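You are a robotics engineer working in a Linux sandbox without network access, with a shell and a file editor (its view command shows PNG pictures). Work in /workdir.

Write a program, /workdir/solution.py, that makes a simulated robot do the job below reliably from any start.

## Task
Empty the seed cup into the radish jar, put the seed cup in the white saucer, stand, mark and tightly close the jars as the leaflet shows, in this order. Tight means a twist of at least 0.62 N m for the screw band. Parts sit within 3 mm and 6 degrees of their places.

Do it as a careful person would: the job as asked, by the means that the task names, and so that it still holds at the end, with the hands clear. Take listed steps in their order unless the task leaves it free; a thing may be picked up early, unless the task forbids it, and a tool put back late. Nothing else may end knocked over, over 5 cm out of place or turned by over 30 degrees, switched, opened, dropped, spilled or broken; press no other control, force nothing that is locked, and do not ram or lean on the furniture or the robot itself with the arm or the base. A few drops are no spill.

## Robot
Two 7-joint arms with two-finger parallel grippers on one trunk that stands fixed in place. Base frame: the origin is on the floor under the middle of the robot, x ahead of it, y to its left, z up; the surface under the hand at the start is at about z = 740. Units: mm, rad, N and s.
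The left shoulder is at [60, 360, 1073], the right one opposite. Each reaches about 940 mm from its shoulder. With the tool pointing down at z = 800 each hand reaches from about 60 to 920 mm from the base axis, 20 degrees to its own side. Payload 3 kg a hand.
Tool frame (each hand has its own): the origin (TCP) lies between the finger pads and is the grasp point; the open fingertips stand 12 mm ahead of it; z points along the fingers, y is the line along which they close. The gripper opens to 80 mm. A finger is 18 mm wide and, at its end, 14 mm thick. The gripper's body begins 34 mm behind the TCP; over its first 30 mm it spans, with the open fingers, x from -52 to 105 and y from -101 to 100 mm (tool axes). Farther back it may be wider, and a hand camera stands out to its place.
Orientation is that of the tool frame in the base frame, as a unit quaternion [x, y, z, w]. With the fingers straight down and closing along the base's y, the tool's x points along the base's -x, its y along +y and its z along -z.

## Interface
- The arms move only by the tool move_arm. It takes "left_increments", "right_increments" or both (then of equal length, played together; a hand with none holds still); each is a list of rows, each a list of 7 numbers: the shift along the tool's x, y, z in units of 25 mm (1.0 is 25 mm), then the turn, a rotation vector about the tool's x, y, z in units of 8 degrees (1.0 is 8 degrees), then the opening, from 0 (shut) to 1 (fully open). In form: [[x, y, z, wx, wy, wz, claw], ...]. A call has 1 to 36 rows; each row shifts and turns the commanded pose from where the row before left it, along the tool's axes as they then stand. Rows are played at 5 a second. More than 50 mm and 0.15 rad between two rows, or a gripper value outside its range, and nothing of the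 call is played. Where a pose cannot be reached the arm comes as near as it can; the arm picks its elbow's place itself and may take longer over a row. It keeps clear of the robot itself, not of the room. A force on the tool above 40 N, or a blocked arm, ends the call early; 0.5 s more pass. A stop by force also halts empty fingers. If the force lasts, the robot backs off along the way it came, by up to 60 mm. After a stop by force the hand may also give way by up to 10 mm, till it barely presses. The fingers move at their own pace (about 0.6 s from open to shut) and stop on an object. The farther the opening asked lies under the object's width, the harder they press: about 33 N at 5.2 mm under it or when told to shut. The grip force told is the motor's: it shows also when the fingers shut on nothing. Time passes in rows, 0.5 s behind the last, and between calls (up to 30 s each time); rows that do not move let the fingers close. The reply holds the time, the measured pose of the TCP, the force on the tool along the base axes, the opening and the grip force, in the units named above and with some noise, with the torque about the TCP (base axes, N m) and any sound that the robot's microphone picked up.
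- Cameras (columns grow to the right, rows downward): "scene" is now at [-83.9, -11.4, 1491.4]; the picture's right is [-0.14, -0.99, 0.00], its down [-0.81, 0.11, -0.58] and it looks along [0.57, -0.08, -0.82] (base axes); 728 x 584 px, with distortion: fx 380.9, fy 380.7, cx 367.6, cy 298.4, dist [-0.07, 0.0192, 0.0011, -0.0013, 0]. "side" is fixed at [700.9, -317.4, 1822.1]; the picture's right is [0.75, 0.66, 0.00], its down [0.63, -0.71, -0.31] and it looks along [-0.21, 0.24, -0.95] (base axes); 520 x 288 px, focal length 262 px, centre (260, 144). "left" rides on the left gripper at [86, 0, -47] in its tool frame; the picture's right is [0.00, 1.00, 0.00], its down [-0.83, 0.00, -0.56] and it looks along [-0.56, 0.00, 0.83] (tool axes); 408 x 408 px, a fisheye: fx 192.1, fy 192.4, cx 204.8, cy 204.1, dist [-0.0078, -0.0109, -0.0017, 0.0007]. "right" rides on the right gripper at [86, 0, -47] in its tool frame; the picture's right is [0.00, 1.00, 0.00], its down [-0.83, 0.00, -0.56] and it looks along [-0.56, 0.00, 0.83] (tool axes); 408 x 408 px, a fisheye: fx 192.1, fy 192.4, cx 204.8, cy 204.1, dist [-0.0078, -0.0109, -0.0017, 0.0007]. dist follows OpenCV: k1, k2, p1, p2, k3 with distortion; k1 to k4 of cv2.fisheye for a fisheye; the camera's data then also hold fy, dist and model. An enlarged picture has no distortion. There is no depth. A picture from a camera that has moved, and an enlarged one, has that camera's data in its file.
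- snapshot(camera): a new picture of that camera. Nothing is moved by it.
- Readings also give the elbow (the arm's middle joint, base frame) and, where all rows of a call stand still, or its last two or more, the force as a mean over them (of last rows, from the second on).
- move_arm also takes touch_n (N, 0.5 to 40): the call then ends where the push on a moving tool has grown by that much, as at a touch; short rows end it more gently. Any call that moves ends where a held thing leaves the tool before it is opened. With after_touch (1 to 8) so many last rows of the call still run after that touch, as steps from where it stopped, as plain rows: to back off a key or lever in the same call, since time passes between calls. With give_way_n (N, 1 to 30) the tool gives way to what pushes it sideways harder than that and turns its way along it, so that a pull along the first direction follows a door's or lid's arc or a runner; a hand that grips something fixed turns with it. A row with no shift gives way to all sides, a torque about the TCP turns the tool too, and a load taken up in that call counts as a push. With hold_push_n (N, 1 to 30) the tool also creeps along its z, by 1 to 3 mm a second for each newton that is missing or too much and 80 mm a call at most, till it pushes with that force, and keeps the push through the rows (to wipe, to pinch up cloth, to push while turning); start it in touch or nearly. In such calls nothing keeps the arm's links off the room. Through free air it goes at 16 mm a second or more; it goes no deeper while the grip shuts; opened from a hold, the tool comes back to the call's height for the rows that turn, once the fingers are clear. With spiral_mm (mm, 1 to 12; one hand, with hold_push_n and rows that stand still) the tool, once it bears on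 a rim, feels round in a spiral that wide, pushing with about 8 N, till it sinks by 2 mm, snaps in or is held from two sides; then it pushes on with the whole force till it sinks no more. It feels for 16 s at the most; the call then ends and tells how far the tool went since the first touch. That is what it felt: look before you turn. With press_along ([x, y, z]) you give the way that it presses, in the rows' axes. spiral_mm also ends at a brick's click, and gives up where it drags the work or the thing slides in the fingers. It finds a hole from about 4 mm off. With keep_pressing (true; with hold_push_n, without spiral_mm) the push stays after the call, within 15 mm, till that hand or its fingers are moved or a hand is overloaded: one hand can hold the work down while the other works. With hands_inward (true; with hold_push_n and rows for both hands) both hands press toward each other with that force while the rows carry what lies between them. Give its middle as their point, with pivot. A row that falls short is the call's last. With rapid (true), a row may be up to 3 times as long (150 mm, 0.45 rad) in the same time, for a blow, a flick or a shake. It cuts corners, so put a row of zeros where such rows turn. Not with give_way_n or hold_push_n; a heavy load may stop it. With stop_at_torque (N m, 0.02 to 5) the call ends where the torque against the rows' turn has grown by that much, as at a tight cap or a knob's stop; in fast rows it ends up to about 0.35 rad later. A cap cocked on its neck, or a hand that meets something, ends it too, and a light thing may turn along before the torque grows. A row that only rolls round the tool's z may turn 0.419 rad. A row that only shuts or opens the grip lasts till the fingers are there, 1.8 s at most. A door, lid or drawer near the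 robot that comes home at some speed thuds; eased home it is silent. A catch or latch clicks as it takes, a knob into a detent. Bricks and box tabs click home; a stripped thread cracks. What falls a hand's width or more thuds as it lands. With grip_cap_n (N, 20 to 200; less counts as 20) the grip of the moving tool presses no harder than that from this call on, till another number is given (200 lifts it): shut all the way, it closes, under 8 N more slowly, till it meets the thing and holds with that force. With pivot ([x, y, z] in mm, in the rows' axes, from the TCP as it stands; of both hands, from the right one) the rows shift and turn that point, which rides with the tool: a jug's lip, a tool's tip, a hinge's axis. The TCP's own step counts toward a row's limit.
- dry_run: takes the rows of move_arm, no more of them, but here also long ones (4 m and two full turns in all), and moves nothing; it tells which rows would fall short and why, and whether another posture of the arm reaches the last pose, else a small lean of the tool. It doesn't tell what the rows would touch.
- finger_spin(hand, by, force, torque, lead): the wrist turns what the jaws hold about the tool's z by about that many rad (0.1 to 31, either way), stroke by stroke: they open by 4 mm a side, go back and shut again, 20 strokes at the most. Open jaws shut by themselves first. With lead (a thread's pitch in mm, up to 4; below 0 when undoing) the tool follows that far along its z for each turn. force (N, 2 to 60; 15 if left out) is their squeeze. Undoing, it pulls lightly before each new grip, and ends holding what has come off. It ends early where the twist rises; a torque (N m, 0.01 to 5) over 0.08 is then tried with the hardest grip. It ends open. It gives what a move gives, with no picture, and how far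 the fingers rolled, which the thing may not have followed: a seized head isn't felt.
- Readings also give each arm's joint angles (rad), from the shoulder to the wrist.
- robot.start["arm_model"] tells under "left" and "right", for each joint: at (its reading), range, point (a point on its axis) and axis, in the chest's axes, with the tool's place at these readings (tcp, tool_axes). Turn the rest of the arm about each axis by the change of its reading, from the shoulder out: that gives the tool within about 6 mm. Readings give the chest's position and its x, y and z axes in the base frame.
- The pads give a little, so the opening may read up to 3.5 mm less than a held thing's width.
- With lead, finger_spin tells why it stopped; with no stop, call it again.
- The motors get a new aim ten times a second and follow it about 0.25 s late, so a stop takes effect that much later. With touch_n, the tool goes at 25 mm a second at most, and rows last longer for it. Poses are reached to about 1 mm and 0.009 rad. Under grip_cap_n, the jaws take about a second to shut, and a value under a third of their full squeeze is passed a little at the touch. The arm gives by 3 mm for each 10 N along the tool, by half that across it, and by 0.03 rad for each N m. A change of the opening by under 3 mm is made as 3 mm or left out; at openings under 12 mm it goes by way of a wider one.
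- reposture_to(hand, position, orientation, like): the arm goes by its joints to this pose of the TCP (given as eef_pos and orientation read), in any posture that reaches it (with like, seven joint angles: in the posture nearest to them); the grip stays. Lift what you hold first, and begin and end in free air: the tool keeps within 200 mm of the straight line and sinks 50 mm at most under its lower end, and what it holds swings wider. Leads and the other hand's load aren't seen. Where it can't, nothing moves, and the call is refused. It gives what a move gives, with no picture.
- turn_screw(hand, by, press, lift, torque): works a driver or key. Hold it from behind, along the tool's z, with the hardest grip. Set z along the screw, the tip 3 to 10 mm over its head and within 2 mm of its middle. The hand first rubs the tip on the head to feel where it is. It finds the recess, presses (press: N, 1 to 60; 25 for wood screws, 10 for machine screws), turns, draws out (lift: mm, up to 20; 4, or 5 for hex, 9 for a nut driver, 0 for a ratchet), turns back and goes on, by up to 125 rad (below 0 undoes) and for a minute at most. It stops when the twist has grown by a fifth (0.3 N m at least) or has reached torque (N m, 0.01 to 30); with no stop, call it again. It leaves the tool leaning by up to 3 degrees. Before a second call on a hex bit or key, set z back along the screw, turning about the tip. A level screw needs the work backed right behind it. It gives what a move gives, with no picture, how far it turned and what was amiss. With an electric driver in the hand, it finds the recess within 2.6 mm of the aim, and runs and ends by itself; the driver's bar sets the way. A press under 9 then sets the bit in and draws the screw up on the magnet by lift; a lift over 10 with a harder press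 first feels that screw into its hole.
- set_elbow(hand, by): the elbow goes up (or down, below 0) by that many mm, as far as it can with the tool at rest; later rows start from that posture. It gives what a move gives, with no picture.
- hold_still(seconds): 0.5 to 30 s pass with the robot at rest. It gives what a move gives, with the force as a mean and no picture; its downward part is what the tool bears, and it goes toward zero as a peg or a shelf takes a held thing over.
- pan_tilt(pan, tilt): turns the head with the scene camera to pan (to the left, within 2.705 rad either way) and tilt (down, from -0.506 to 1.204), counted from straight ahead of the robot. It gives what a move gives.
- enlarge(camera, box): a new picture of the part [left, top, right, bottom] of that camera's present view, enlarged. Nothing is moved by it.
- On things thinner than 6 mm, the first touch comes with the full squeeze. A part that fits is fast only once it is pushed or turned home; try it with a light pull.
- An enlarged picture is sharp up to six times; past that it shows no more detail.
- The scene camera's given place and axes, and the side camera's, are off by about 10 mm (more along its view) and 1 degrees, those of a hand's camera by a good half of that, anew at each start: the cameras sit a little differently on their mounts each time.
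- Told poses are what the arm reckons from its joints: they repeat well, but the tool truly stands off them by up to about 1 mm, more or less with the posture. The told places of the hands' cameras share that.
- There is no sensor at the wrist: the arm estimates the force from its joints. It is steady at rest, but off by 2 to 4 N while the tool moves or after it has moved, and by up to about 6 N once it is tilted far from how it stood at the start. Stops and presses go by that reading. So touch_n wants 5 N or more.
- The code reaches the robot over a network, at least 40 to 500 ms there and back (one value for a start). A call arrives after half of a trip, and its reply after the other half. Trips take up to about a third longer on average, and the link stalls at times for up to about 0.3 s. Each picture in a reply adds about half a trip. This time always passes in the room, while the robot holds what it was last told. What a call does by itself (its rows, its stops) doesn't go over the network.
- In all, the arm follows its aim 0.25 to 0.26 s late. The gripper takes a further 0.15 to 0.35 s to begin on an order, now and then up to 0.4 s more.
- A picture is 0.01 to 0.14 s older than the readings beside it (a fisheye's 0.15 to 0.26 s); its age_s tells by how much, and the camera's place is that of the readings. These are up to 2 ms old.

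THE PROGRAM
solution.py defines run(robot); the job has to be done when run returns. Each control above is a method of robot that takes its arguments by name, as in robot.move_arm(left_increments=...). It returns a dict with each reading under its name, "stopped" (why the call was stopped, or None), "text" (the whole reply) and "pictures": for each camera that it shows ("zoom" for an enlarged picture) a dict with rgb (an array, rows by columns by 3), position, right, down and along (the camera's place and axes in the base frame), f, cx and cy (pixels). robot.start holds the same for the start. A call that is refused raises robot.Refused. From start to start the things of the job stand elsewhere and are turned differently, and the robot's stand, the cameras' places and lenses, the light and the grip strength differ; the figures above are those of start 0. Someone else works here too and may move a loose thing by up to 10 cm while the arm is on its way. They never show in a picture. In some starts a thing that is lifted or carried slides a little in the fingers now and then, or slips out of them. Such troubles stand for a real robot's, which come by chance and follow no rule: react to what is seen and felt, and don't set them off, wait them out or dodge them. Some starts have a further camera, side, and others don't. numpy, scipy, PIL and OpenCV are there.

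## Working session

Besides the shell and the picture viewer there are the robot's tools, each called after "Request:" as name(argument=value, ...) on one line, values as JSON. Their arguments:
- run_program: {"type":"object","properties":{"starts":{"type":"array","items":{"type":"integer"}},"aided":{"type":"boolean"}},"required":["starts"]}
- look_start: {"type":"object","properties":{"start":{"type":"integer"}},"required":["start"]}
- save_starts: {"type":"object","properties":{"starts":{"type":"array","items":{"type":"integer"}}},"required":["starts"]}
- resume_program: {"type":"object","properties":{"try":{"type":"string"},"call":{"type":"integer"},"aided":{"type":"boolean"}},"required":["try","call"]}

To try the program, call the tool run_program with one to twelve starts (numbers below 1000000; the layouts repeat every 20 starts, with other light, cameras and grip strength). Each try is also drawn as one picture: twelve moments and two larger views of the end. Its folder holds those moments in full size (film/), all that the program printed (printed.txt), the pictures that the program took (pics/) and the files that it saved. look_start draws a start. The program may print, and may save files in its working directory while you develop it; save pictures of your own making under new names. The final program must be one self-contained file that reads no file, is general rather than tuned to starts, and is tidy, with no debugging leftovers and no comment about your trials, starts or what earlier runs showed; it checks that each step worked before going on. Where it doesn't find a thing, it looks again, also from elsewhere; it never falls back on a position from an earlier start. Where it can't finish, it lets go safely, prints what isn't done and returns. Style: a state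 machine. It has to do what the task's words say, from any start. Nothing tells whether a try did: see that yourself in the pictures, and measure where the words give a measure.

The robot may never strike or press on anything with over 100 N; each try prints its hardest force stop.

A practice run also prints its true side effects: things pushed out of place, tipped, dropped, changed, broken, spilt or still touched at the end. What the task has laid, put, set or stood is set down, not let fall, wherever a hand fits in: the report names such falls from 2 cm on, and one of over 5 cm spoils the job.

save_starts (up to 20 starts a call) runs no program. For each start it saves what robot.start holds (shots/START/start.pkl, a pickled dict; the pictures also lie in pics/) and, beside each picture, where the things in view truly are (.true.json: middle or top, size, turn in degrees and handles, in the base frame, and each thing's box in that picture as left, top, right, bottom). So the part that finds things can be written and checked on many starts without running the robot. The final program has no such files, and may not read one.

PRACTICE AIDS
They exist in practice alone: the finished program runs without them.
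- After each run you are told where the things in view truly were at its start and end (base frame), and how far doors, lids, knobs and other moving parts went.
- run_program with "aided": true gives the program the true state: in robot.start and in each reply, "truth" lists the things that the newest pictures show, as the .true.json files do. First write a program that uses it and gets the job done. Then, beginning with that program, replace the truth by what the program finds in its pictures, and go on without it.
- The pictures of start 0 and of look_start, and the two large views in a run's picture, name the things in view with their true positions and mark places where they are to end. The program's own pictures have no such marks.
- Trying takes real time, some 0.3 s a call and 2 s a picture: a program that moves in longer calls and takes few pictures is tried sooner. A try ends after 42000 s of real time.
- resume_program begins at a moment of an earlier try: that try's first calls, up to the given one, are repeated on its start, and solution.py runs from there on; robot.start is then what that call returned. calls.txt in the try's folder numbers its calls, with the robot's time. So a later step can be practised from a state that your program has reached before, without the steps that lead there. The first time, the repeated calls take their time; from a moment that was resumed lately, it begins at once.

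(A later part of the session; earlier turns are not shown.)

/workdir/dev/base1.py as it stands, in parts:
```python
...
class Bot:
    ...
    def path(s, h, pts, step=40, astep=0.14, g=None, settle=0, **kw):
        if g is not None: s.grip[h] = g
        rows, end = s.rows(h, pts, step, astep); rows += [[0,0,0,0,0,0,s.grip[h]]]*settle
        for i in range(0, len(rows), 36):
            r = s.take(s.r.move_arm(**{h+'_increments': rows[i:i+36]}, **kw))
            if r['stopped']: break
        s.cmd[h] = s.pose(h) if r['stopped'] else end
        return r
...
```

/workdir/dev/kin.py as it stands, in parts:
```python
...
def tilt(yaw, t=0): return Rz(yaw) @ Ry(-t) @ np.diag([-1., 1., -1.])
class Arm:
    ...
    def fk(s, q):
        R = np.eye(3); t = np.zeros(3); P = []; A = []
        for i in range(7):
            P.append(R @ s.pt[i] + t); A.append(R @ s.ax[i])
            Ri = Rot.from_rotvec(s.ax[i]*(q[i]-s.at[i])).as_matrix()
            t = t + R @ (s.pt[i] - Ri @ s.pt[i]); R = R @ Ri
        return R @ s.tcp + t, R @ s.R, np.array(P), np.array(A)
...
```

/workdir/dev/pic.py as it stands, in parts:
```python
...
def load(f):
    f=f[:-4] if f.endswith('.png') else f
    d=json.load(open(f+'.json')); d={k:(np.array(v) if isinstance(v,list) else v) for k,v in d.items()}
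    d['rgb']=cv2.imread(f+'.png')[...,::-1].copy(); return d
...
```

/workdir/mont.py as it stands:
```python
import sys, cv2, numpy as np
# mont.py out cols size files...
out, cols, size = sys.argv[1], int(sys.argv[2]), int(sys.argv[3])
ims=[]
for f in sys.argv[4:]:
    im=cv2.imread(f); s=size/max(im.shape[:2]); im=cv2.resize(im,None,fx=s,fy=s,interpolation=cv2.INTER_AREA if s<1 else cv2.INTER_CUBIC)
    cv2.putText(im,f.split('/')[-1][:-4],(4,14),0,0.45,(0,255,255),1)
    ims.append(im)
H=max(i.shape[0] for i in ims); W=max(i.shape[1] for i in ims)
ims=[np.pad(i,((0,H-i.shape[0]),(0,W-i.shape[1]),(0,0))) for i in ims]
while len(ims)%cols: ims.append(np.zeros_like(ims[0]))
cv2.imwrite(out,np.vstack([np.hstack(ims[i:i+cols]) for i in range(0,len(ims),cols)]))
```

View /workdir/pics/m.png

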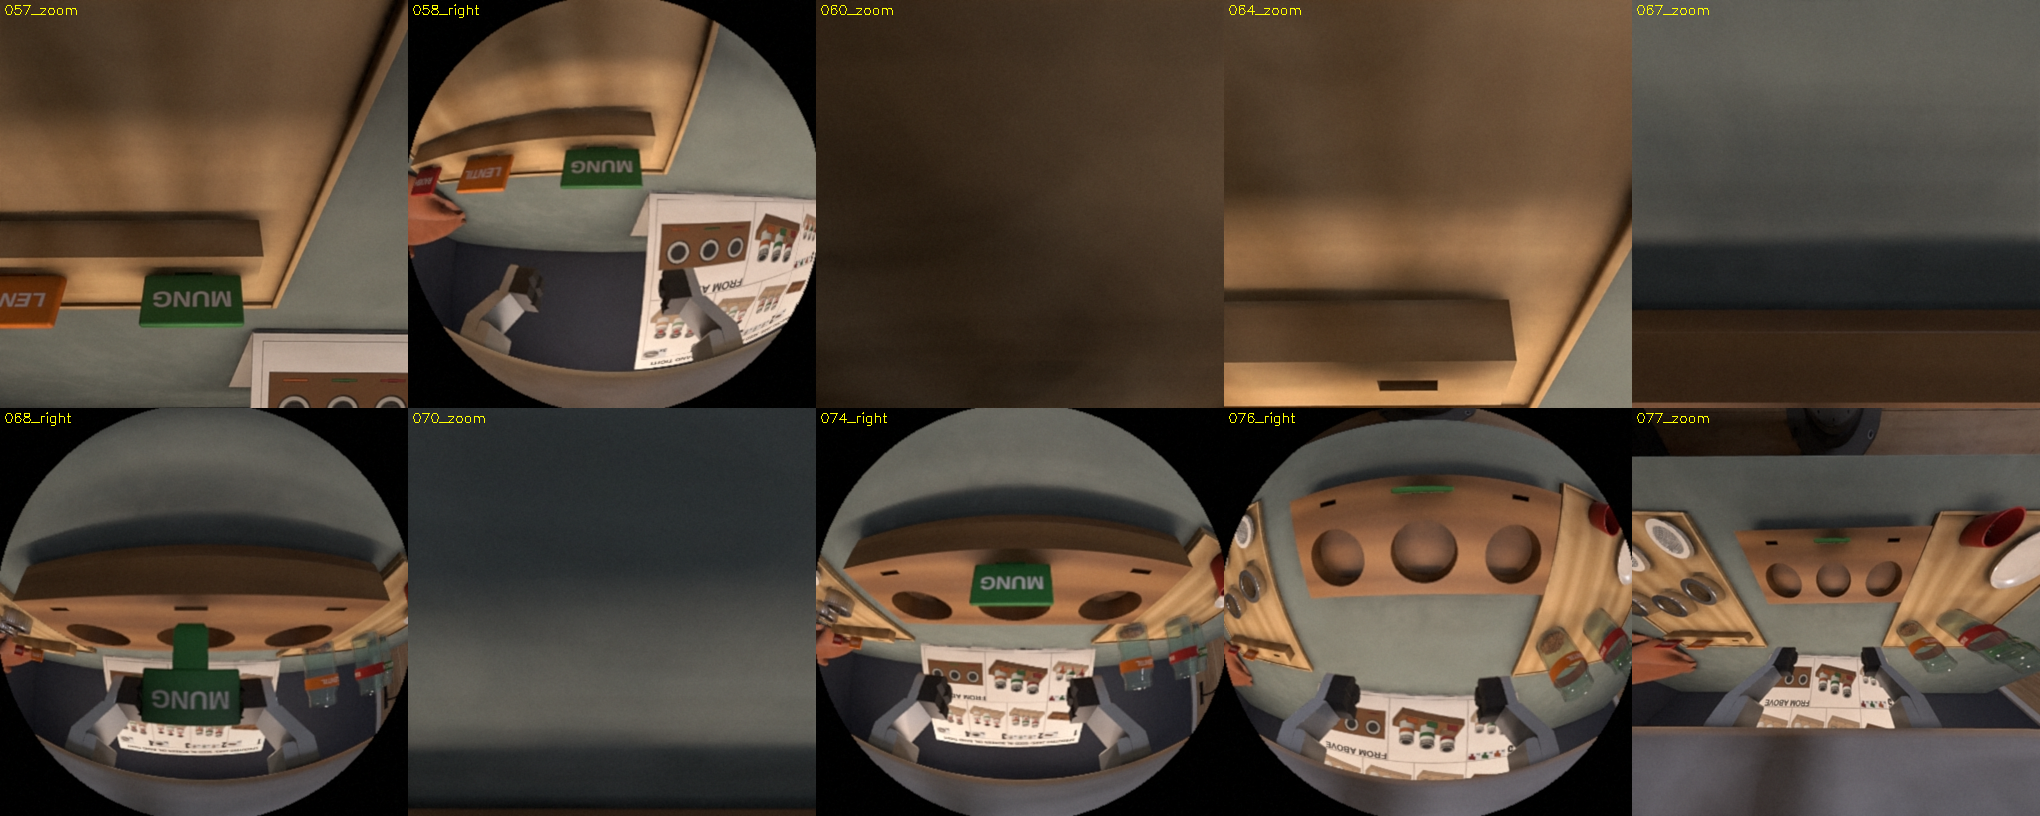

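```bash
cd /workdir
cat > dev/t1.py <<'E'
import sys; sys.path.insert(0,'dev')
from kin import *
st = pickle.load(open('shots/2/start.pkl','rb')); log = pickle.load(open('runs/011_start2/log.pkl','rb'))
def ik(a,q,p,R,n=30):
    q=q.copy()
    for i in range(n):
        t,Q,P,A=a.fk(q); e=np.r_[(p-t)/1000, Rot.from_matrix(R@Q.T).as_rotvec()]
        J=np.vstack([np.cross(A,(t-P)/1000).T,A.T]); dq=J.T@np.linalg.solve(J@J.T+1e-5*np.eye(6),e)
        q+=dq*min(1,0.1/np.abs(dq).max())
    n=np.linalg.svd(J)[2][-1]
    return q,n*np.sign(n[0])
for h in ('left','right'):
    a=Arm(st,h); L=[l for l in log if l[0]==h]; q=np.array(L[0][3]); print(h,q, a.lim.T)
    for l in L[1:]:
        qm,n=ik(a,q,l[1],l[2]); qs=np.array(l[3]); print(l[1],qs,'null step',round(float((qs-qm)@n),3),'n',n,'q.n',round(float((qs-a.lim.mean(1))@n),2),round(float((qs-np.array(L[0][3]))@n),2)); q=qs
E
python3 dev/t1.py
```

```text
left [ 0.2  -0.22  0.11  1.98  0.02  1.38  0.3 ] [[-2.86 -1.73 -2.86  0.1  -2.86 -0.58 -3.65]
 [ 2.86  1.73  2.86  3.04  2.86  3.12  2.08]]
[ 552.    237.33 1135.  ] [ 0.17 -0.16  0.07  2.09  0.01  1.22  0.23] null step -0.002 n [ 0.72  0.01 -0.68  0.   -0.12 -0.    0.09] q.n 0.16 -0.0
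[ 576.    268.67 1067.5 ] [ 0.13 -0.06  0.04  2.15  0.01  1.05  0.17] null step -0.002 n [ 0.71  0.   -0.7   0.   -0.05 -0.    0.04] q.n 0.11 0.0
[ 600.  300. 1000.] [0.1  0.07 0.01 2.18 0.   0.9  0.11] null step -0.002 n [ 0.7  -0.   -0.71 -0.    0.06 -0.   -0.04] q.n 0.03 0.01
[ 600.  300. 1000.] [ 0.08  0.07  0.03  2.18 -0.    0.9  -0.42] null step -0.002 n [ 0.7  -0.   -0.71 -0.    0.06 -0.   -0.04] q.n 0.02 0.01
[ 600.  300. 1000.] [ 0.07  0.07  0.04  2.18 -0.    0.9  -0.94] null step -0.002 n [ 0.7  -0.   -0.71  0.    0.06 -0.   -0.04] q.n 0.02 0.01
[ 600.  300. 1000.] [ 0.05  0.07  0.06  2.18 -0.01  0.9  -1.46] null step 0.001 n [ 0.7  -0.   -0.71  0.    0.06 -0.   -0.04] q.n 0.02 0.01
[ 583.33  266.67 1000.  ] [ 0.07  0.04  0.11  2.22 -0.01  0.88 -1.92] null step -0.0 n [ 0.7  -0.   -0.71 -0.    0.03 -0.   -0.02] q.n 0.0 -0.03
[ 566.67  233.33 1000.  ] [ 0.1   0.01  0.14  2.25 -0.01  0.87 -2.37] null step -0.001 n [ 0.71 -0.   -0.71 -0.    0.01 -0.   -0.01] q.n -0.02 -0.07
[ 550.  200. 1000.] [ 0.13 -0.01  0.18  2.28 -0.    0.87 -2.83] null step -0.001 n [ 0.71  0.   -0.71 -0.   -0.01 -0.    0.01] q.n -0.05 -0.11
[ 550.  200. 1000.] [ 0.13 -0.1   0.2   2.48 -0.16  0.49 -2.68] null step 0.005 n [ 0.69  0.02 -0.7  -0.   -0.15  0.01  0.11] q.n -0.24 -0.41
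[ 550.  200. 1000.] [-0.07 -0.13  0.31  2.6  -0.77  0.14 -2.15] null step 0.026 n [ 0.65  0.04 -0.68 -0.04 -0.27  0.06  0.2 ] q.n -0.43 -0.68
[ 550.  200. 1000.] [-0.24 -0.1   0.48  2.46 -2.09  0.17 -0.86] null step -0.018 n [ 0.7   0.03 -0.7   0.02  0.05  0.06 -0.1 ] q.n -0.65 -0.62
[ 583.33  233.33 1000.  ] [-0.28 -0.05  0.46  2.44 -1.87  0.28 -1.  ] null step 0.008 n [ 0.71  0.02 -0.7   0.01  0.    0.03 -0.02] q.n -0.55 -0.59
[ 616.67  266.67 1000.  ] [-0.29  0.02  0.45  2.37 -1.7   0.39 -1.09] null step 0.008 n [ 0.71 -0.01 -0.71 -0.    0.   -0.01  0.  ] q.n -0.52 -0.58
[ 650.  300. 1000.] [-0.29  0.1   0.43  2.28 -1.57  0.53 -1.13] null step 0.005 n [ 0.69 -0.03 -0.71 -0.    0.04 -0.07  0.  ] q.n -0.53 -0.59
[ 650.  300. 1000.] [-0.35  0.1   0.46  2.27 -0.94  0.47 -1.73] null step 0.006 n [ 0.69 -0.04 -0.71  0.01  0.11 -0.06 -0.07] q.n -0.55 -0.55
[ 650.  300. 1000.] [-0.5   0.15  0.63  2.17 -0.44  0.65 -2.17] null step -0.134 n [ 0.68 -0.06 -0.7   0.01  0.18 -0.04 -0.12] q.n -0.67 -0.62
[ 650.  300. 1000.] [-0.54  0.26  0.67  1.99 -0.2   0.96 -2.39] null step 0.004 n [ 0.64 -0.13 -0.69  0.01  0.27 -0.04 -0.18] q.n -0.58 -0.47
[ 633.33  333.33 1016.67] [-0.54  0.16  0.61  2.05 -0.11  0.96 -1.98] null step 0.01 n [ 0.67 -0.08 -0.71  0.    0.17 -0.01 -0.12] q.n -0.68 -0.63
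[ 616.67  366.67 1033.33] [-0.55  0.07  0.55  2.09 -0.05  0.98 -1.55] null step 0.015 n [ 0.7  -0.03 -0.71  0.    0.08 -0.   -0.05] q.n -0.73 -0.74
[ 600.  400. 1050.] [-0.56  0.    0.49  2.12 -0.    1.02 -1.12] null step 0.017 n [ 0.71 -0.   -0.71 -0.    0.    0.   -0.  ] q.n -0.75 -0.8
[ 550.    416.67 1066.67] [-0.58 -0.18  0.45  2.26  0.09  1.04 -0.88] null step 0.013 n [ 0.71  0.06 -0.68  0.   -0.15 -0.01  0.12] q.n -0.75 -0.92
[ 500.    433.33 1083.33] [-0.67 -0.36  0.46  2.38  0.18  1.09 -0.66] null step -0.066 n [ 0.69  0.1  -0.63  0.01 -0.27 -0.04  0.22] q.n -0.8 -1.06
[ 450.  450. 1100.] [-0.71 -0.53  0.43  2.47  0.23  1.17 -0.42] null step 0.017 n [ 0.66  0.15 -0.57  0.02 -0.35 -0.08  0.3 ] q.n -0.74 -1.08
right [ 0.01 -0.23  0.07  1.97  0.02  1.4   0.08] [[-2.86 -1.73 -2.86  0.1  -2.86 -0.58 -3.65]
 [ 2.86  1.73  2.86  3.04  2.86  3.12  2.08]]
[ 565.13 -210.07 1139.73] [ 0.09 -0.1   0.19  2.01  0.02  1.24  0.28] null step 0.005 n [ 0.72  0.01 -0.69  0.   -0.08 -0.    0.06] q.n -0.01 -0.01
[ 582.57 -105.03 1069.87] [ 0.18  0.11  0.28  1.94 -0.04  1.1   0.48] null step 0.009 n [ 0.69 -0.02 -0.72  0.    0.09 -0.   -0.06] q.n -0.16 -0.07
[ 600.    0. 1000.] [ 0.31  0.39  0.31  1.75 -0.14  1.03  0.67] null step 0.015 n [ 0.61 -0.08 -0.69  0.01  0.32 -0.03 -0.2 ] q.n -0.38 -0.19
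[ 600.    0. 1000.] [ 0.23  0.4   0.41  1.75 -0.18  1.03  0.  ] null step 0.005 n [ 0.6  -0.1  -0.69  0.01  0.33 -0.04 -0.21] q.n -0.39 -0.2
[ 600.    0. 1000.] [ 0.15  0.41  0.5   1.75 -0.23  1.03 -0.67] null step 0.006 n [ 0.58 -0.13 -0.68  0.01  0.35 -0.06 -0.22] q.n -0.4 -0.21
[ 600.    0. 1000.] [ 0.06  0.44  0.6   1.75 -0.28  1.04 -1.33] null step 0.006 n [ 0.56 -0.17 -0.67  0.02  0.38 -0.07 -0.23] q.n -0.41 -0.21
[ 600.    0. 1000.] [-0.01  0.46  0.69  1.74 -0.33  1.06 -1.89] null step 0.005 n [ 0.54 -0.21 -0.66  0.02  0.4  -0.09 -0.24] q.n -0.4 -0.2
[ 600.    0. 1000.] [-0.11  0.5   0.81  1.74 -0.41  1.07 -2.42] null step -0.042 n [ 0.51 -0.25 -0.64  0.03  0.43 -0.12 -0.26] q.n -0.43 -0.23
[ 600.    0. 1000.] [-0.18  0.55  0.91  1.73 -0.48  1.1  -2.96] null step 0.005 n [ 0.45 -0.31 -0.61  0.04  0.47 -0.16 -0.27] q.n -0.4 -0.2
[ 600.    0. 1000.] [-0.09  0.5   0.79  1.74 -0.39  1.07 -2.31] null step 0.006 n [ 0.51 -0.25 -0.64  0.03  0.43 -0.12 -0.26] q.n -0.42 -0.22
[ 600.    0. 1000.] [ 0.01  0.46  0.67  1.74 -0.32  1.06 -1.66] null step 0.006 n [ 0.55 -0.2  -0.66  0.02  0.39 -0.09 -0.24] q.n -0.42 -0.22
[ 600.    0. 1000.] [ 0.1   0.43  0.55  1.75 -0.26  1.04 -0.99] null step 0.006 n [ 0.57 -0.15 -0.68  0.02  0.36 -0.06 -0.22] q.n -0.41 -0.21
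[ 600.    0. 1000.] [ 0.21  0.4   0.43  1.75 -0.19  1.03 -0.22] null step 0.006 n [ 0.6  -0.11 -0.69  0.01  0.34 -0.04 -0.21] q.n -0.38 -0.19
[ 600.    0. 1000.] [ 0.31  0.38  0.31  1.75 -0.13  1.02  0.56] null step 0.007 n [ 0.61 -0.08 -0.69  0.01  0.32 -0.03 -0.2 ] q.n -0.35 -0.16
[ 600.    0. 1000.] [ 0.42  0.38  0.19  1.75 -0.08  1.02  1.34] null step 0.008 n [ 0.62 -0.05 -0.7   0.    0.3  -0.02 -0.19] q.n -0.32 -0.13
[ 633.33 -100.    983.33] [ 0.32  0.27  0.13  1.99 -0.22  0.75  1.06] null step 0.004 n [ 0.65 -0.03 -0.69  0.01  0.27 -0.04 -0.18] q.n -0.25 -0.07
[ 666.67 -200.    966.67] [ 0.2   0.24  0.06  2.15 -0.36  0.41  0.81] null step 0.003 n [ 0.65 -0.01 -0.65  0.02  0.32 -0.05 -0.22] q.n -0.32 -0.09
[ 700. -300.  950.] [ 0.01  0.31  0.03  2.21 -0.44  0.07  0.47] null step 0.0 n [ 0.47 -0.02 -0.41  0.06  0.61 -0.06 -0.48] q.n -0.77 -0.36
```

```bash
cd /workdir && mkdir -p src
cat > src/10_head.py <<'E'
"""Sprouting jars: pour the seed, then stand, mark and tightly close the three jars.

Lengths are in mm and angles in degrees, in the base frame. A pose of a hand is
(x, y, z, yaw, lean): at yaw 0 and lean 0 the fingers point down and the hand's camera
is on the robot's side; a positive lean swings the fingers away from the camera's side.
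"""
import cv2
import numpy as np
from scipy.optimize import least_squares
from scipy.spatial.transform import Rotation

TABLE = 740.0


class Trouble(Exception):
    """A step did not work."""


def heading(angle):
    """Level unit vectors (x, y) at these angles."""
    angle = np.radians(angle)
    return np.stack([np.cos(angle), np.sin(angle)], -1)


def bearing(vector):
    return np.degrees(np.arctan2(vector[1], vector[0]))


def wrap(angle, period=360.0):
    return (angle + period / 2) % period - period / 2


def tool_axes(yaw, lean):
    """Rotation matrices of the tool frame."""
    yaw, lean = np.broadcast_arrays(np.radians(yaw), np.radians(lean))
    cy, sy, cl, sl = np.cos(yaw), np.sin(yaw), np.cos(lean), np.sin(lean)
    rows = [[-cy * cl, -sy, cy * sl], [-sy * cl, cy, sy * sl], [-sl, 0 * cy, -cl]]
    return np.stack([np.stack(row, -1) for row in rows], -2)


def pose(xy, z, yaw, lean=0.0):
    """Poses from their parts, which may be arrays."""
    xy = np.asarray(xy, float)
    return np.stack(np.broadcast_arrays(xy[..., 0], xy[..., 1], z, yaw, lean), -1).astype(float)


def at_height(poses, z):
    poses = np.array(poses, float)
    poses[..., 2] = z
    return poses


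def subdivide(ways, step, turn):
    """Evenly spaced poses along ways (way, corner, 5), without the first corner."""
    parts = []
    for k in range(ways.shape[1] - 1):
        leg = ways[:, k + 1] - ways[:, k]
        count = max(np.linalg.norm(leg[:, :3], axis=1).max() / step,
                    np.linalg.norm(leg[:, 3:], axis=1).max() / turn, 1.0)
        share = np.linspace(0, 1, int(np.ceil(count)) + 1)[1:]
        parts.append(ways[:, k, None] + share[:, None] * leg[:, None])
    return np.concatenate(parts, 1)

E
cat > src/20_arm.py <<'E'

# ---------------------------------------------------------------- arms and hands

class Arm:
    """Kinematics of one arm, to foresee how it will follow a way."""

    def __init__(self, start, name):
        model = start["arm_model"][name]
        chest = np.array(start["chest axes"], float).T
        origin = np.array(start["chest position"], float)
        self.rest = np.array(model["at"], float)
        self.limits = np.array(model["range"], float)
        self.points = np.array(model["point"]) @ chest.T + origin
        self.axes = np.array(model["axis"]) @ chest.T
        self.axes /= np.linalg.norm(self.axes, axis=1)[:, None]
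        self.tcp = chest @ model["tcp"] + origin
        self.tool = chest @ np.array(model["tool_axes"]).T
        self.skews = [np.cross(np.eye(3), axis) for axis in self.axes]

    def forward(self, joints):
        """TCP, tool axes, joint points and joint axes for rows of joint angles."""
        turn, shift = np.tile(np.eye(3), (len(joints), 1, 1)), np.zeros((len(joints), 3))
        points, axes = [], []
        for point, axis, skew, angle in zip(self.points, self.axes, self.skews, (joints - self.rest).T):
            points.append(turn @ point + shift)
            axes.append(turn @ axis)
            angle = angle[:, None, None]
            turn = turn @ (np.eye(3) + np.sin(angle) * skew + (1 - np.cos(angle)) * (skew @ skew))
            shift = points[-1] - turn @ point
        return turn @ self.tcp + shift, turn @ self.tool, np.stack(points, 1), np.stack(axes, 1)

    def follow(self, joints, poses):
        """Follows poses (way, step, 5) by the least joint motion.

        Gives the joint angles, the wrist's and the elbow's places and the miss at each step.
        """
        joints = np.tile(joints, (len(poses), 1)).astype(float)
        track, links, misses = [], [], []
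        for goal in poses.transpose(1, 0, 2):
            wanted = tool_axes(goal[:, 3], goal[:, 4])
            for _ in range(3):
                tcp, tool, points, axes = self.forward(joints)
                twist = np.cross(tool, wanted, axis=1).sum(2) / 2
                error = np.hstack([(goal[:, :3] - tcp) / 1000, twist])
                jac = np.concatenate([np.cross(axes, (tcp[:, None] - points) / 1000), axes], 2)
                gram = jac.transpose(0, 2, 1) @ jac + 1e-4 * np.eye(6)
                joints = joints + np.clip(jac @ np.linalg.solve(gram, error[..., None]), -0.3, 0.3)[..., 0]
            track.append(joints)
            links.append(points[:, [5, 3]])
            misses.append(1000 * np.linalg.norm(error[:, :3], axis=1))
        return np.stack(track, 1), np.stack(links, 1), np.stack(misses, 1)

    def stretch(self, poses):
        """Least distance from the shoulder to the wrist at these poses (719 at full stretch)."""
        along = tool_axes(poses[..., 3], poses[..., 4])[..., 2]
        reach = poses[..., :3] - 207 * along - self.points[1]
        axial = (reach * along).sum(-1)
        return np.hypot(axial, np.sqrt((reach ** 2).sum(-1) - axial ** 2) - 88)


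class Hand:
    """Moves one hand along ways of poses and keeps its readings."""

    def __init__(self, robot, name):
        self.robot, self.name = robot, name
        self.side = 1 if name == "left" else -1
        self.arm = Arm(robot.start, name)
        self.opening = 80.0
        self.read(robot.start)
        self.aim_at, self.aim_axes = self.at, self.axes
        self.goal = pose(self.at[:2], self.at[2], bearing(self.axes[:, 1]) - 90)

    def read(self, reply):
        self.at = np.array(reply[self.name + "_eef_pos"], float)
        self.axes = Rotation.from_quat(reply[self.name + "_orientation"]).as_matrix()
        self.joints = np.array(reply[self.name + "_joint angles"], float)
        self.force = np.array(reply[self.name + "_contact_force"], float)
        self.moment = np.array(reply[self.name + "_moment"], float)
        self.gap = float(reply[self.name + "_finger_gap"])
        self.reply = reply

    def sync(self):
        """Takes the measured pose for the one that the next rows start from."""
        self.aim_at, self.aim_axes = self.at, self.axes
        yaw = self.goal[3] + wrap(bearing(self.axes[:, 1]) - 90 - self.goal[3])
        self.goal = pose(self.at[:2], self.at[2], yaw, np.degrees(np.arctan2(-self.axes[2, 0], -self.axes[2, 2])))

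    def play(self, rows, **options):
        rows = [[float(v) for v in row] + [float(np.clip(self.opening / 80, 0, 1))] for row in rows]
        self.read(self.robot.move_arm(**{self.name + "_increments": rows}, **options))
        return self.reply["stopped"]

    def move(self, *corners, step=40.0, turn=8.0, **options):
        """Goes through the corners; tells why it stopped early, if it did."""
        poses = subdivide(np.array([[self.goal, *corners]], float), step, turn)[0]
        for part in np.array_split(poses, int(np.ceil(len(poses) / 36))):
            rows = []
            for place, axes in zip(part[:, :3], tool_axes(part[:, 3], part[:, 4])):
                twist = Rotation.from_matrix(self.aim_axes.T @ axes).as_rotvec(degrees=True)
                rows.append([*(self.aim_axes.T @ (place - self.aim_at) / 25), *(twist / 8)])
                self.aim_at, self.aim_axes = place, axes
            self.goal = part[-1]
            stopped = self.play(rows, **options)
            if stopped or "out of reach" in self.reply["text"]:
                self.sync()
                return stopped or "out of reach"
        return None

    def jaws(self, opening, **options):
        self.opening = opening
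        self.play([[0] * 6], **options)

    def trim(self, goal, tolerance=0.3):
        """Corrects the pose by its measured error."""
        for _ in range(3):
            twist = Rotation.from_matrix(self.axes.T @ tool_axes(goal[3], goal[4])).magnitude()
            if np.linalg.norm(self.at - goal[:3]) < tolerance and twist < 0.01 * tolerance:
                break
            self.sync()
            self.move(goal)

E
cat > build.py <<'E'
import sys, glob
parts = [open(f).read() for f in sorted(glob.glob('/workdir/src/*.py'))] + [open(f).read() for f in sys.argv[1:]]
open('/workdir/solution.py', 'w').write(''.join(parts).rstrip('\n') + '\n')
E
cat > dev/e1.py <<'E'
np.set_printoptions(precision=2, suppress=True, linewidth=200)
def err(h, g): return np.r_[h.at-g[:3], Rotation.from_matrix(h.axes @ tool_axes(g[3], g[4]).T).as_rotvec(degrees=True)]
def run(robot):
    L, R = Hand(robot, 'left'), Hand(robot, 'right')
    T = robot.start['truth']
    for h in (L, R): h.move(pose((500, 400*h.side), 1120, -60*h.side))
    robot.snapshot(camera='scene')
    def above(h, t, yaw, D=170):
        c = t.get('centre') or t['top']; top = t['foot_top_z'][1] if 'centre' in t else 761
        g = pose(np.array(c[:2]) + 86*heading(yaw), top + D - 47, yaw)
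        h.move(at_height(h.goal, 1000), at_height(g, 1000), g)
        print(t['name'], 'e0', err(h, g))
        for k in range(2):
            h.sync(); h.move(g); print('     trim', err(h, g))
        g2 = at_height(g, g[2]-5); h.move(g2, step=2); print('     down', err(h, g2))
        r = robot.enlarge(camera=h.name, box=[204-55, 89-55, 204+55, 89+55])
    for t in T:
        if t['name'] in ('seed cup', 'radish jar', 'mung jar', 'lentil jar', 'cup saucer', 'wooden jar stand'): above(L, t, -90)
    L.move(at_height(L.goal, 1120)); 
    print(robot.reposture_to(hand='left', position=[500,400,1120], orientation=list(Rotation.from_matrix(tool_axes(-60,0)).as_quat()), like=[0,0,0,2.1,0,1.1,-1])['text'][:700])
    seen = set()
    for t in T:
        if t['name'] in ('sprouting screen', 'screw band', 'lentil marker', 'mung marker') and t['name'] not in seen: seen.add(t['name']); above(R, t, 90)
E
python3 build.py dev/e1.py
```

```text
(no output)
```

Request:
run_program(starts=[2], aided=true)

```text
start 2: the program ran to its end; ended at 80 s after 55 calls; force stops 0; side effects: none; picture: runs/012_start2/film.png
truly, at the start (base frame, mm): seed cup middle [563.0, 225.0, 763.0], turned 104.0 degrees; radish jar middle [730.0, 297.0, 798.0], turned 36.0 degrees; cup saucer top [602.0, 336.0, 750.0], turned -88.0 degrees; wooden jar stand middle [617.0, 8.0, 757.0], turned -89.0 degrees; radish marker middle [791.0, -426.0, 770.0], turned -91.0 degrees; sprouting screen middle [573.0, -245.0, 752.0], turned 70.0 degrees; mung jar middle [765.0, 383.0, 798.0], turned -90.0 degrees; mung marker middle [794.0, -266.0, 770.0], turned -91.0 degrees; sprouting screen middle [593.0, -342.0, 752.0], turned -91.0 degrees; lentil jar middle [765.0,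 207.0, 798.0], turned -90.0 degrees; lentil marker middle [793.0, -346.0, 770.0], turned -91.0 degrees; sprouting screen middle [610.0, -422.0, 752.0], turned -161.0 degrees; screw band middle [656.0, -256.0, 756.0], turned 65.0 degrees; screw band middle [688.0, -344.0, 756.0], turned 89.0 degrees; screw band middle [686.0, -432.0, 756.0], turned 89.0 degrees
truly, at the end (base frame, mm): seed cup middle [563.0, 225.0, 763.0], turned 104.0 degrees; radish jar middle [730.0, 297.0, 798.0], turned 36.0 degrees; cup saucer top [602.0, 336.0, 750.0], turned -88.0 degrees; wooden jar stand middle [617.0, 8.0, 757.0], turned -89.0 degrees; radish marker middle [791.0, -426.0, 770.0], turned -91.0 degrees; sprouting screen middle [573.0, -245.0, 752.0], turned 70.0 degrees; mung jar middle [765.0, 383.0, 798.0], turned -90.0 degrees; mung marker middle [794.0, -266.0, 770.0], turned -91.0 degrees; sprouting screen middle [593.0, -342.0, 752.0], turned -91.0 degrees; lentil jar middle [765.0, 207.0, 798.0], turned -90.0 degrees; lentil marker middle [793.0, -346.0, 770.0], turned -91.0 degrees; sprouting screen middle [610.0, -422.0, 752.0], turned -161.0 degrees; screw band middle [656.0, -256.0, 756.0], turned 65.0 degrees; screw band middle [688.0, -344.0, 756.0], turned 89.0 degrees; screw band middle [686.0, -432.0, 756.0], turned 89.0 degrees; band board middle [693.0, -344.0, 754.0], turned -91.0 degrees
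   0.16 -0.32  0.16]
radish jar e0 [-0.2   1.2  -0.1  -0.    0.16  0.16]
     trim [-0.5  -0.2  -0.2   0.    0.    0.16]
     trim [-0.5  -0.1  -0.3   0.    0.    0.16]
     down [ 0.1  -0.1  -0.3  -0.    0.16  0.16]
cup saucer e0 [ 0.8   0.3  -0.6  -0.16 -0.16 -0.32]
     trim [-0.6   0.7  -0.2  -0.24 -0.08  0.16]
     trim [ 0.   -0.3   0.2   0.32 -0.16  0.16]
     down [ 0.3  -0.5   0.    0.32 -0.16  0.16]
wooden jar stand e0 [ 0.3  -0.4  -1.4   0.41 -0.24  0.16]
     trim [ 0.2   0.   -0.3  -0.16  0.32 -0.4 ]
     trim [ 0.    0.6   0.2  -0.08 -0.08  0.16]
     down [ 0.    0.4   0.1  -0.24 -0.08  0.16]
mung jar e0 [-0.9   1.3  -0.6  -0.24 -0.08  0.16]
     trim [ 0.   -0.4   0.9   0.32 -0.16  0.16]
     trim [-0.1   0.2  -0.4  -0.24  0.41  0.16]
     down [ 0.1   0.   -0.3  -0.16  0.32  0.16]
lentil jar e0 [-0.8  -0.2   0.7  -0.08  0.24  0.16]
     trim [ 0.7   0.1  -0.6  -0.24 -0.24 -0.32]
     trim [-0.6   0.2  -0.7   0.41  0.41  0.16]
     down [-0.6   0.2  -1.    0.32  0.32  0.16]
t: 51.7
left_eef_pos: [500.0, 399.9, 1120.1]
left_orientation: [0.499, 0.866, 0.002, 0.0]
left_contact_force: [-0.5, -0.4, -1.9]
left_moment: [-0.03, -0.18, 0.12]
left_finger_gap: 80.0
left_finger_force: 0.1
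left_joint angles: [-0.087, -0.358, -0.002, 2.321, -0.003, 1.175, -1.133]
left_elbow: [27.1, 357.0, 1398.0]
right_eef_pos: [500.0, -399.6, 1120.0]
right_orientation: [-0.499, 0.866, 0.002, -0.001]
right_contact_force: [-1.1, -1.1, 0.8]
right_moment: [0.22, -0.31, -0.18]
right_finger_gap: 80.0
right_finger_force: 0.0
right_joint angles: [0.068, -0.358, -0.141, 2.316, -0.052, 1.185, -1.091]
right_elbow: [26.8, -374.0, 1397.8]
chest position: [0.2, -0.2, 1073.1]
chest axes: [[1.0, 0.0001, -
sprouting screen e0 [ 0.    0.6   0.7  -0.08  0.08  0.  ]
     trim [ 0.   -0.1  -0.7  -0.08  0.08  0.  ]
     trim [ 0.1   0.1   0.7  -0.08  0.08  0.  ]
     down [ 0.2  -0.1   0.   -0.08  0.08  0.  ]
mung marker e0 [-0.5   0.    0.6   0.41 -0.24  0.  ]
     trim [-0.4  -0.4  -0.2  -0.08 -0.24  0.  ]
     trim [ 0.7  -0.1   0.1  -0.16  0.32  0.  ]
     down [ 0.8   0.   -0.5  -0.16  0.32  0.  ]
lentil marker e0 [ 0.7  -0.1   0.8  -0.08  0.24  0.  ]
     trim [-0.7  -0.1  -1.   -0.16  0.32  0.  ]
     trim [ 0.4   0.9   0.1  -0.08 -0.24  0.  ]
     down [ 0.5   0.9   0.5  -0.08 -0.24  0.  ]
screw band e0 [ 0.8   0.4  -0.5  -0.08 -0.24  0.  ]
     trim [-0.3  -0.5   0.   -0.08 -0.24  0.  ]
     trim [-0.3   0.5  -0.4   0.4   0.24 -0.08]
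     down [-0.2   0.5  -0.1   0.41  0.24  0.  ]
```

```bash
cd /workdir; python3 mont.py pics/m.png 5 408 $(ls runs/012_start2/pics/*zoom.png)
```

```text
(no output)
```

View /workdir/pics/m.png

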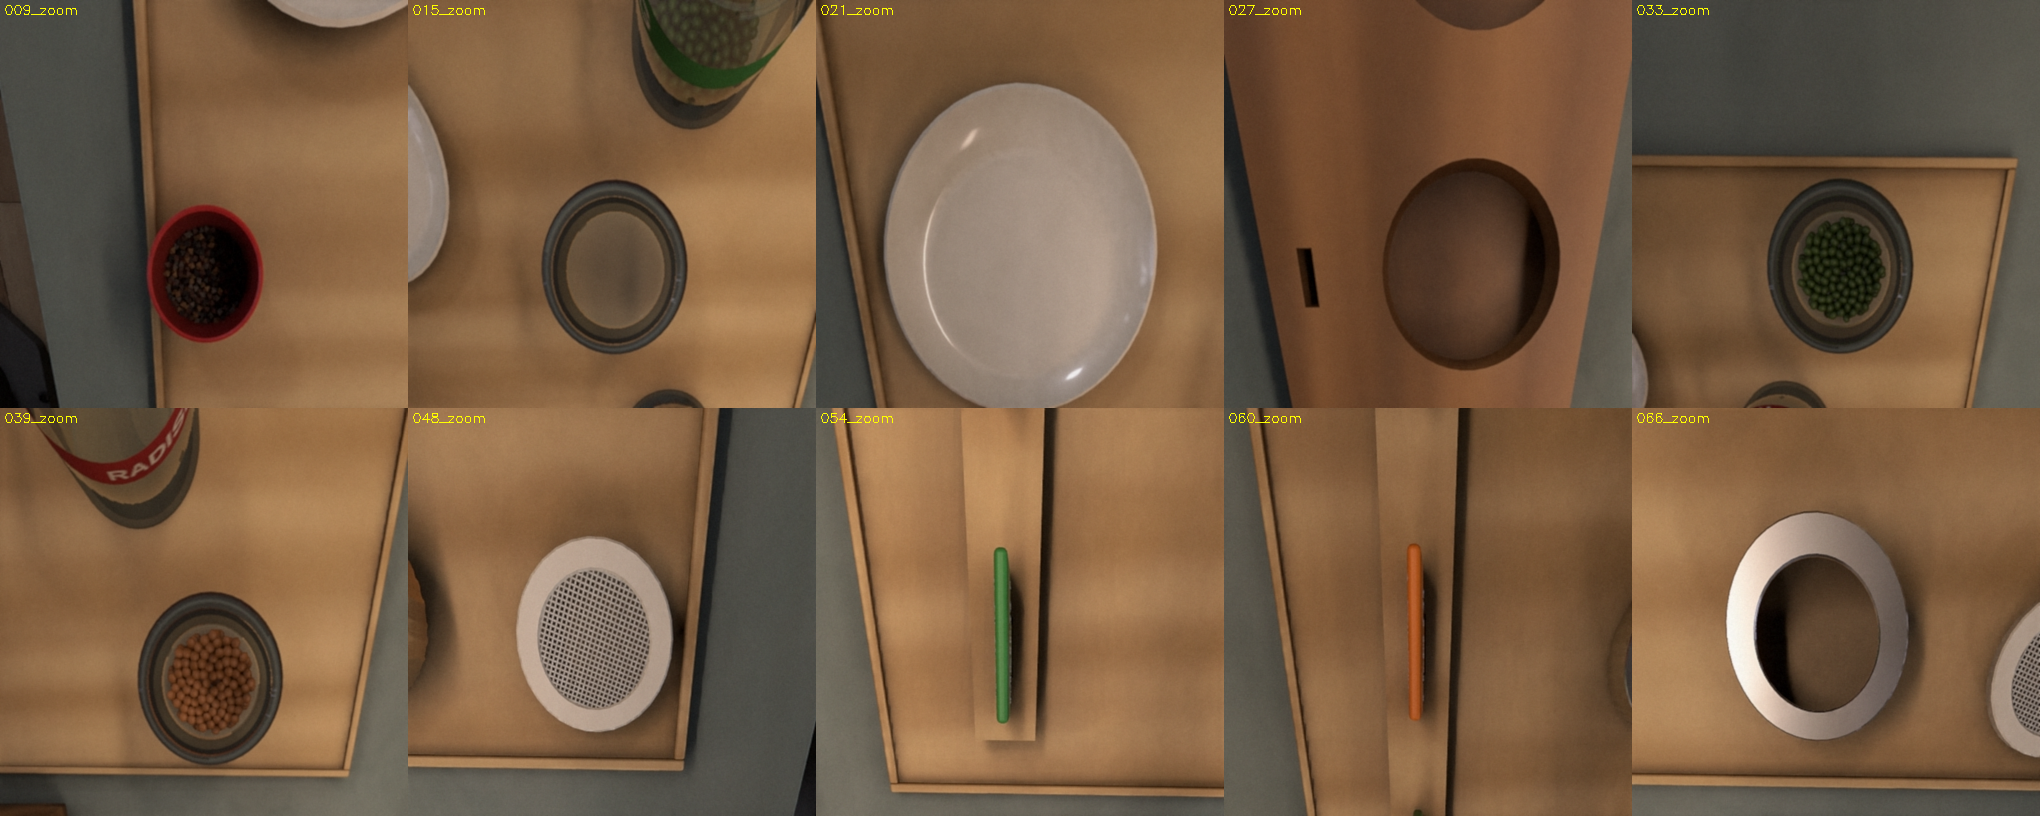

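```bash
cd /workdir
cat > dev/e2.py <<'E'
import pickle
def run(robot):
    L, R = Hand(robot, 'left'), Hand(robot, 'right'); out = {}
    for h in (L, R): h.move(pose((500, 400*h.side), 1120, -60*h.side))
    r = robot.pan_tilt(pan=0.0, tilt=0.8)
    r = robot.snapshot(camera='scene'); p = out['scene'] = r['pictures']['scene']; out['truth'] = r['truth']
    def px(X):
        d = np.array(X, float) - p['position']; z = d @ p['along']
        return np.stack([p['cx'] + p['f']*(d@p['right'])/z, p['cy'] + p['f']*(d@p['down'])/z], -1)
    for name, ys in (('l', (-40, 570)), ('r', (-570, 40))):
        q = px([(x, y, z) for x, z in ((380, 740), (960, 740), (860, 860)) for y in ys]); a, b = q.min(0), q.max(0)
        r = robot.enlarge(camera='scene', box=[int(a[0]), int(a[1]), int(b[0]), int(b[1])]); out[name] = r['pictures']['zoom']; out['truth'+name] = r['truth']
    pickle.dump(out, open('survey.pkl', 'wb'))
E
python3 build.py dev/e2.py
```

```text
(no output)
```

Request:
run_program(starts=[20,21,22,23], aided=true)

```text
start 20: the program ran to its end; ended at 7 s after 6 calls; force stops 0; side effects: none; picture: runs/013_start20/film.png
truly, at the start (base frame, mm): seed cup middle [577.0, 204.0, 763.0], turned -165.0 degrees; radish jar middle [665.0, 206.0, 798.0], turned -93.0 degrees; cup saucer top [623.0, 370.0, 750.0], turned 101.0 degrees; wooden jar stand middle [697.0, -4.0, 757.0], turned -82.0 degrees; radish marker middle [745.0, -395.0, 770.0], turned -90.0 degrees; sprouting screen middle [545.0, -227.0, 752.0], turned -90.0 degrees; mung jar middle [775.0, 305.0, 798.0], turned -93.0 degrees; mung marker middle [745.0, -235.0, 770.0], turned -90.0 degrees; sprouting screen middle [532.0, -308.0, 752.0], turned -18.0 degrees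; lentil jar middle [560.0, 80.0, 792.0], turned 84.0 degrees; lentil marker middle [745.0, -315.0, 770.0], turned -90.0 degrees; sprouting screen middle [514.0, -426.0, 752.0], turned -171.0 degrees; screw band middle [640.0, -227.0, 756.0], turned 90.0 degrees; screw band middle [694.0, -339.0, 756.0], turned 178.0 degrees; screw band middle [617.0, -395.0, 756.0], turned 173.0 degrees; copper coil middle [935.0, 225.0, 1485.0], turned 90.0 degrees
truly, at the end (base frame, mm): seed cup middle [577.0, 204.0, 763.0], turned -165.0 degrees; radish jar middle [665.0, 206.0, 798.0], turned -93.0 degrees; cup saucer top [623.0, 370.0, 750.0], turned 101.0 degrees; wooden jar stand middle [697.0, -4.0, 757.0], turned -82.0 degrees; radish marker middle [745.0, -395.0, 770.0], turned -90.0 degrees; sprouting screen middle [545.0, -227.0, 752.0], turned -90.0 degrees; mung jar middle [775.0, 305.0, 798.0], turned -93.0 degrees; mung marker middle [745.0, -235.0, 770.0], turned -90.0 degrees; sprouting screen middle [532.0, -308.0, 752.0], turned -18.0 degrees; lentil jar middle [560.0, 80.0, 792.0], turned 84.0 degrees; lentil marker middle [745.0, -315.0, 770.0], turned -90.0 degrees; sprouting screen middle [514.0, -426.0, 752.0], turned -171.0 degrees; screw band middle [640.0, -227.0, 756.0], turned 90.0 degrees; screw band middle [694.0, -339.0, 756.0], turned 178.0 degrees; screw band middle [617.0, -395.0, 756.0], turned 173.0 degrees; white saucer middle [623.0, 370.0, 753.0], turned 101.0 degrees

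start 21: the program ran to its end; ended at 7 s after 6 calls; force stops 0; side effects: none; picture: runs/013_start21/film.png
truly, at the start (base frame, mm): seed cup middle [541.0, 193.0, 763.0], turned 171.0 degrees; radish jar middle [675.0, 238.0, 798.0], turned 23.0 degrees; cup saucer top [559.0, 321.0, 750.0], turned 70.0 degrees; wooden jar stand middle [615.0, -37.0, 757.0], turned 14.0 degrees; radish marker middle [695.0, -395.0, 770.0], turned -90.0 degrees; sprouting screen middle [492.0, -208.0, 752.0], turned -81.0 degrees; mung jar middle [709.0, 391.0, 798.0], turned -18.0 degrees; mung marker middle [695.0, -235.0, 770.0], turned -90.0 degrees; sprouting screen middle [495.0, -315.0, 752.0], turned -90.0 degrees; lentil jar middle [516.0, 104.0, 792.0], turned 84.0 degrees; lentil marker middle [695.0, -315.0, 770.0], turned -90.0 degrees; sprouting screen middle [518.0, -404.0, 752.0], turned -19.0 degrees; screw band middle [590.0, -227.0, 756.0], turned 90.0 degrees; screw band middle [606.0, -315.0, 756.0], turned -50.0 degrees; screw band middle [607.0, -405.0, 756.0], turned 90.0 degrees; band board middle [595.0, -315.0, 754.0], turned -90.0 degrees
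truly, at the end (base frame, mm): seed cup middle [541.0, 193.0, 763.0], turned 171.0 degrees; radish jar middle [675.0, 238.0, 798.0], turned 23.0 degrees; cup saucer top [559.0, 321.0, 750.0], turned 70.0 degrees; wooden jar stand middle [615.0, -37.0, 757.0], turned 14.0 degrees; radish marker middle [695.0, -395.0, 770.0], turned -90.0 degrees; sprouting screen middle [492.0, -208.0, 752.0], turned -81.0 degrees; mung jar middle [709.0, 391.0, 798.0], turned -18.0 degrees; mung marker middle [695.0, -235.0, 770.0], turned -90.0 degrees; sprouting screen middle [495.0, -315.0, 752.0], turned -90.0 degrees; lentil jar middle [516.0, 104.0, 792.0], turned 84.0 degrees; lentil marker middle [695.0, -315.0, 770.0], turned -90.0 degrees; sprouting screen middle [518.0, -404.0, 752.0], turned -19.0 degrees; screw band middle [590.0, -227.0, 756.0], turned 90.0 degrees; screw band middle [606.0, -315.0, 756.0], turned -50.0 degrees; screw band middle [607.0, -405.0, 756.0], turned 90.0 degrees; white saucer middle [559.0, 321.0, 753.0], turned 70.0 degrees

start 22: the program ran to its end; ended at 6 s after 6 calls; force stops 0; side effects: none; picture: runs/013_start22/film.png
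truly, at the start (base frame, mm): seed cup middle [563.0, 225.0, 763.0], turned 104.0 degrees; radish jar middle [730.0, 297.0, 798.0], turned 36.0 degrees; cup saucer top [602.0, 336.0, 750.0], turned -88.0 degrees; wooden jar stand middle [617.0, 8.0, 757.0], turned -89.0 degrees; radish marker middle [791.0, -426.0, 770.0], turned -91.0 degrees; sprouting screen middle [573.0, -245.0, 752.0], turned 70.0 degrees; mung jar middle [765.0, 383.0, 798.0], turned -90.0 degrees; mung marker middle [794.0, -266.0, 770.0], turned -91.0 degrees; sprouting screen middle [593.0, -342.0, 752.0], turned -91.0 degrees; lentil jar middle [765.0, 207.0, 798.0], turned -90.0 degrees; lentil marker middle [793.0, -346.0, 770.0], turned -91.0 degrees; sprouting screen middle [610.0, -422.0, 752.0], turned -161.0 degrees; screw band middle [656.0, -256.0, 756.0], turned 65.0 degrees; screw band middle [688.0, -344.0, 756.0], turned 89.0 degrees; screw band middle [686.0, -432.0, 756.0], turned 89.0 degrees
truly, at the end (base frame, mm): seed cup middle [563.0, 225.0, 763.0], turned 104.0 degrees; radish jar middle [730.0, 297.0, 798.0], turned 36.0 degrees; cup saucer top [602.0, 336.0, 750.0], turned -88.0 degrees; wooden jar stand middle [617.0, 8.0, 757.0], turned -89.0 degrees; radish marker middle [791.0, -426.0, 770.0], turned -91.0 degrees; sprouting screen middle [573.0, -245.0, 752.0], turned 70.0 degrees; mung jar middle [765.0, 383.0, 798.0], turned -90.0 degrees; mung marker middle [794.0, -266.0, 770.0], turned -91.0 degrees; sprouting screen middle [593.0, -342.0, 752.0], turned -91.0 degrees; lentil jar middle [765.0, 207.0, 798.0], turned -90.0 degrees; lentil marker middle [793.0, -346.0, 770.0], turned -91.0 degrees; sprouting screen middle [610.0, -422.0, 752.0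], turned -161.0 degrees; screw band middle [656.0, -256.0, 756.0], turned 65.0 degrees; screw band middle [688.0, -344.0, 756.0], turned 89.0 degrees; screw band middle [686.0, -432.0, 756.0], turned 89.0 degrees; white saucer middle [602.0, 336.0, 753.0], turned -88.0 degrees

start 23: the program ran to its end; ended at 6 s after 6 calls; force stops 0; side effects: none; picture: runs/013_start23/film.png
truly, at the start (base frame, mm): seed cup middle [545.0, 193.0, 763.0], turned -65.0 degrees; radish jar middle [686.0, 295.0, 798.0], turned -87.0 degrees; cup saucer top [543.0, 341.0, 750.0], turned -87.0 degrees; wooden jar stand middle [572.0, 3.0, 757.0], turned -180.0 degrees; radish marker middle [695.0, -371.0, 770.0], turned -87.0 degrees; sprouting screen middle [486.0, -214.0, 752.0], turned -87.0 degrees; mung jar middle [649.0, 390.0, 798.0], turned 158.0 degrees; mung marker middle [686.0, -211.0, 770.0], turned -87.0 degrees; sprouting screen middle [491.0, -302.0, 752.0], turned -87.0 degrees; lentil jar middle [638.0, 204.0, 798.0], turned 21.0 degrees; lentil marker middle [691.0, -291.0, 770.0], turned -87.0 degrees; sprouting screen middle [496.0, -390.0, 752.0], turned -87.0 degrees; screw band middle [626.0, -218.0, 756.0], turned -165.0 degrees; screw band middle [586.0, -297.0, 756.0], turned 93.0 degrees; screw band middle [650.0, -382.0, 756.0], turned 10.0 degrees; band board middle [591.0, -296.0, 754.0], turned -87.0 degrees
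truly, at the end (base frame, mm): seed cup middle [545.0, 193.0, 763.0], turned -65.0 degrees; radish jar middle [686.0, 295.0, 798.0], turned -87.0 degrees; cup saucer top [543.0, 341.0, 750.0], turned -87.0 degrees; wooden jar stand middle [572.0, 3.0, 757.0], turned -180.0 degrees; radish marker middle [695.0, -371.0, 770.0], turned -87.0 degrees; sprouting screen middle [486.0, -214.0, 752.0], turned -87.0 degrees; mung jar middle [649.0, 390.0, 798.0], turned 158.0 degrees; mung marker middle [686.0, -211.0, 770.0], turned -87.0 degrees; sprouting screen middle [491.0, -302.0, 752.0], turned -87.0 degrees; lentil jar middle [638.0, 204.0, 798.0], turned 21.0 degrees; lentil marker middle [691.0, -291.0, 770.0], turned -87.0 degrees; sprouting screen middle [496.0, -390.0, 752.0], turned -87.0 degrees; screw band middle [626.0, -218.0, 756.0], turned -165.0 degrees; screw band middle [586.0, -297.0, 756.0], turned 93.0 degrees; screw band middle [650.0, -382.0, 756.0], turned 10.0 degrees; white saucer middle [543.0, 341.0, 753.0], turned -87.0 degrees
```

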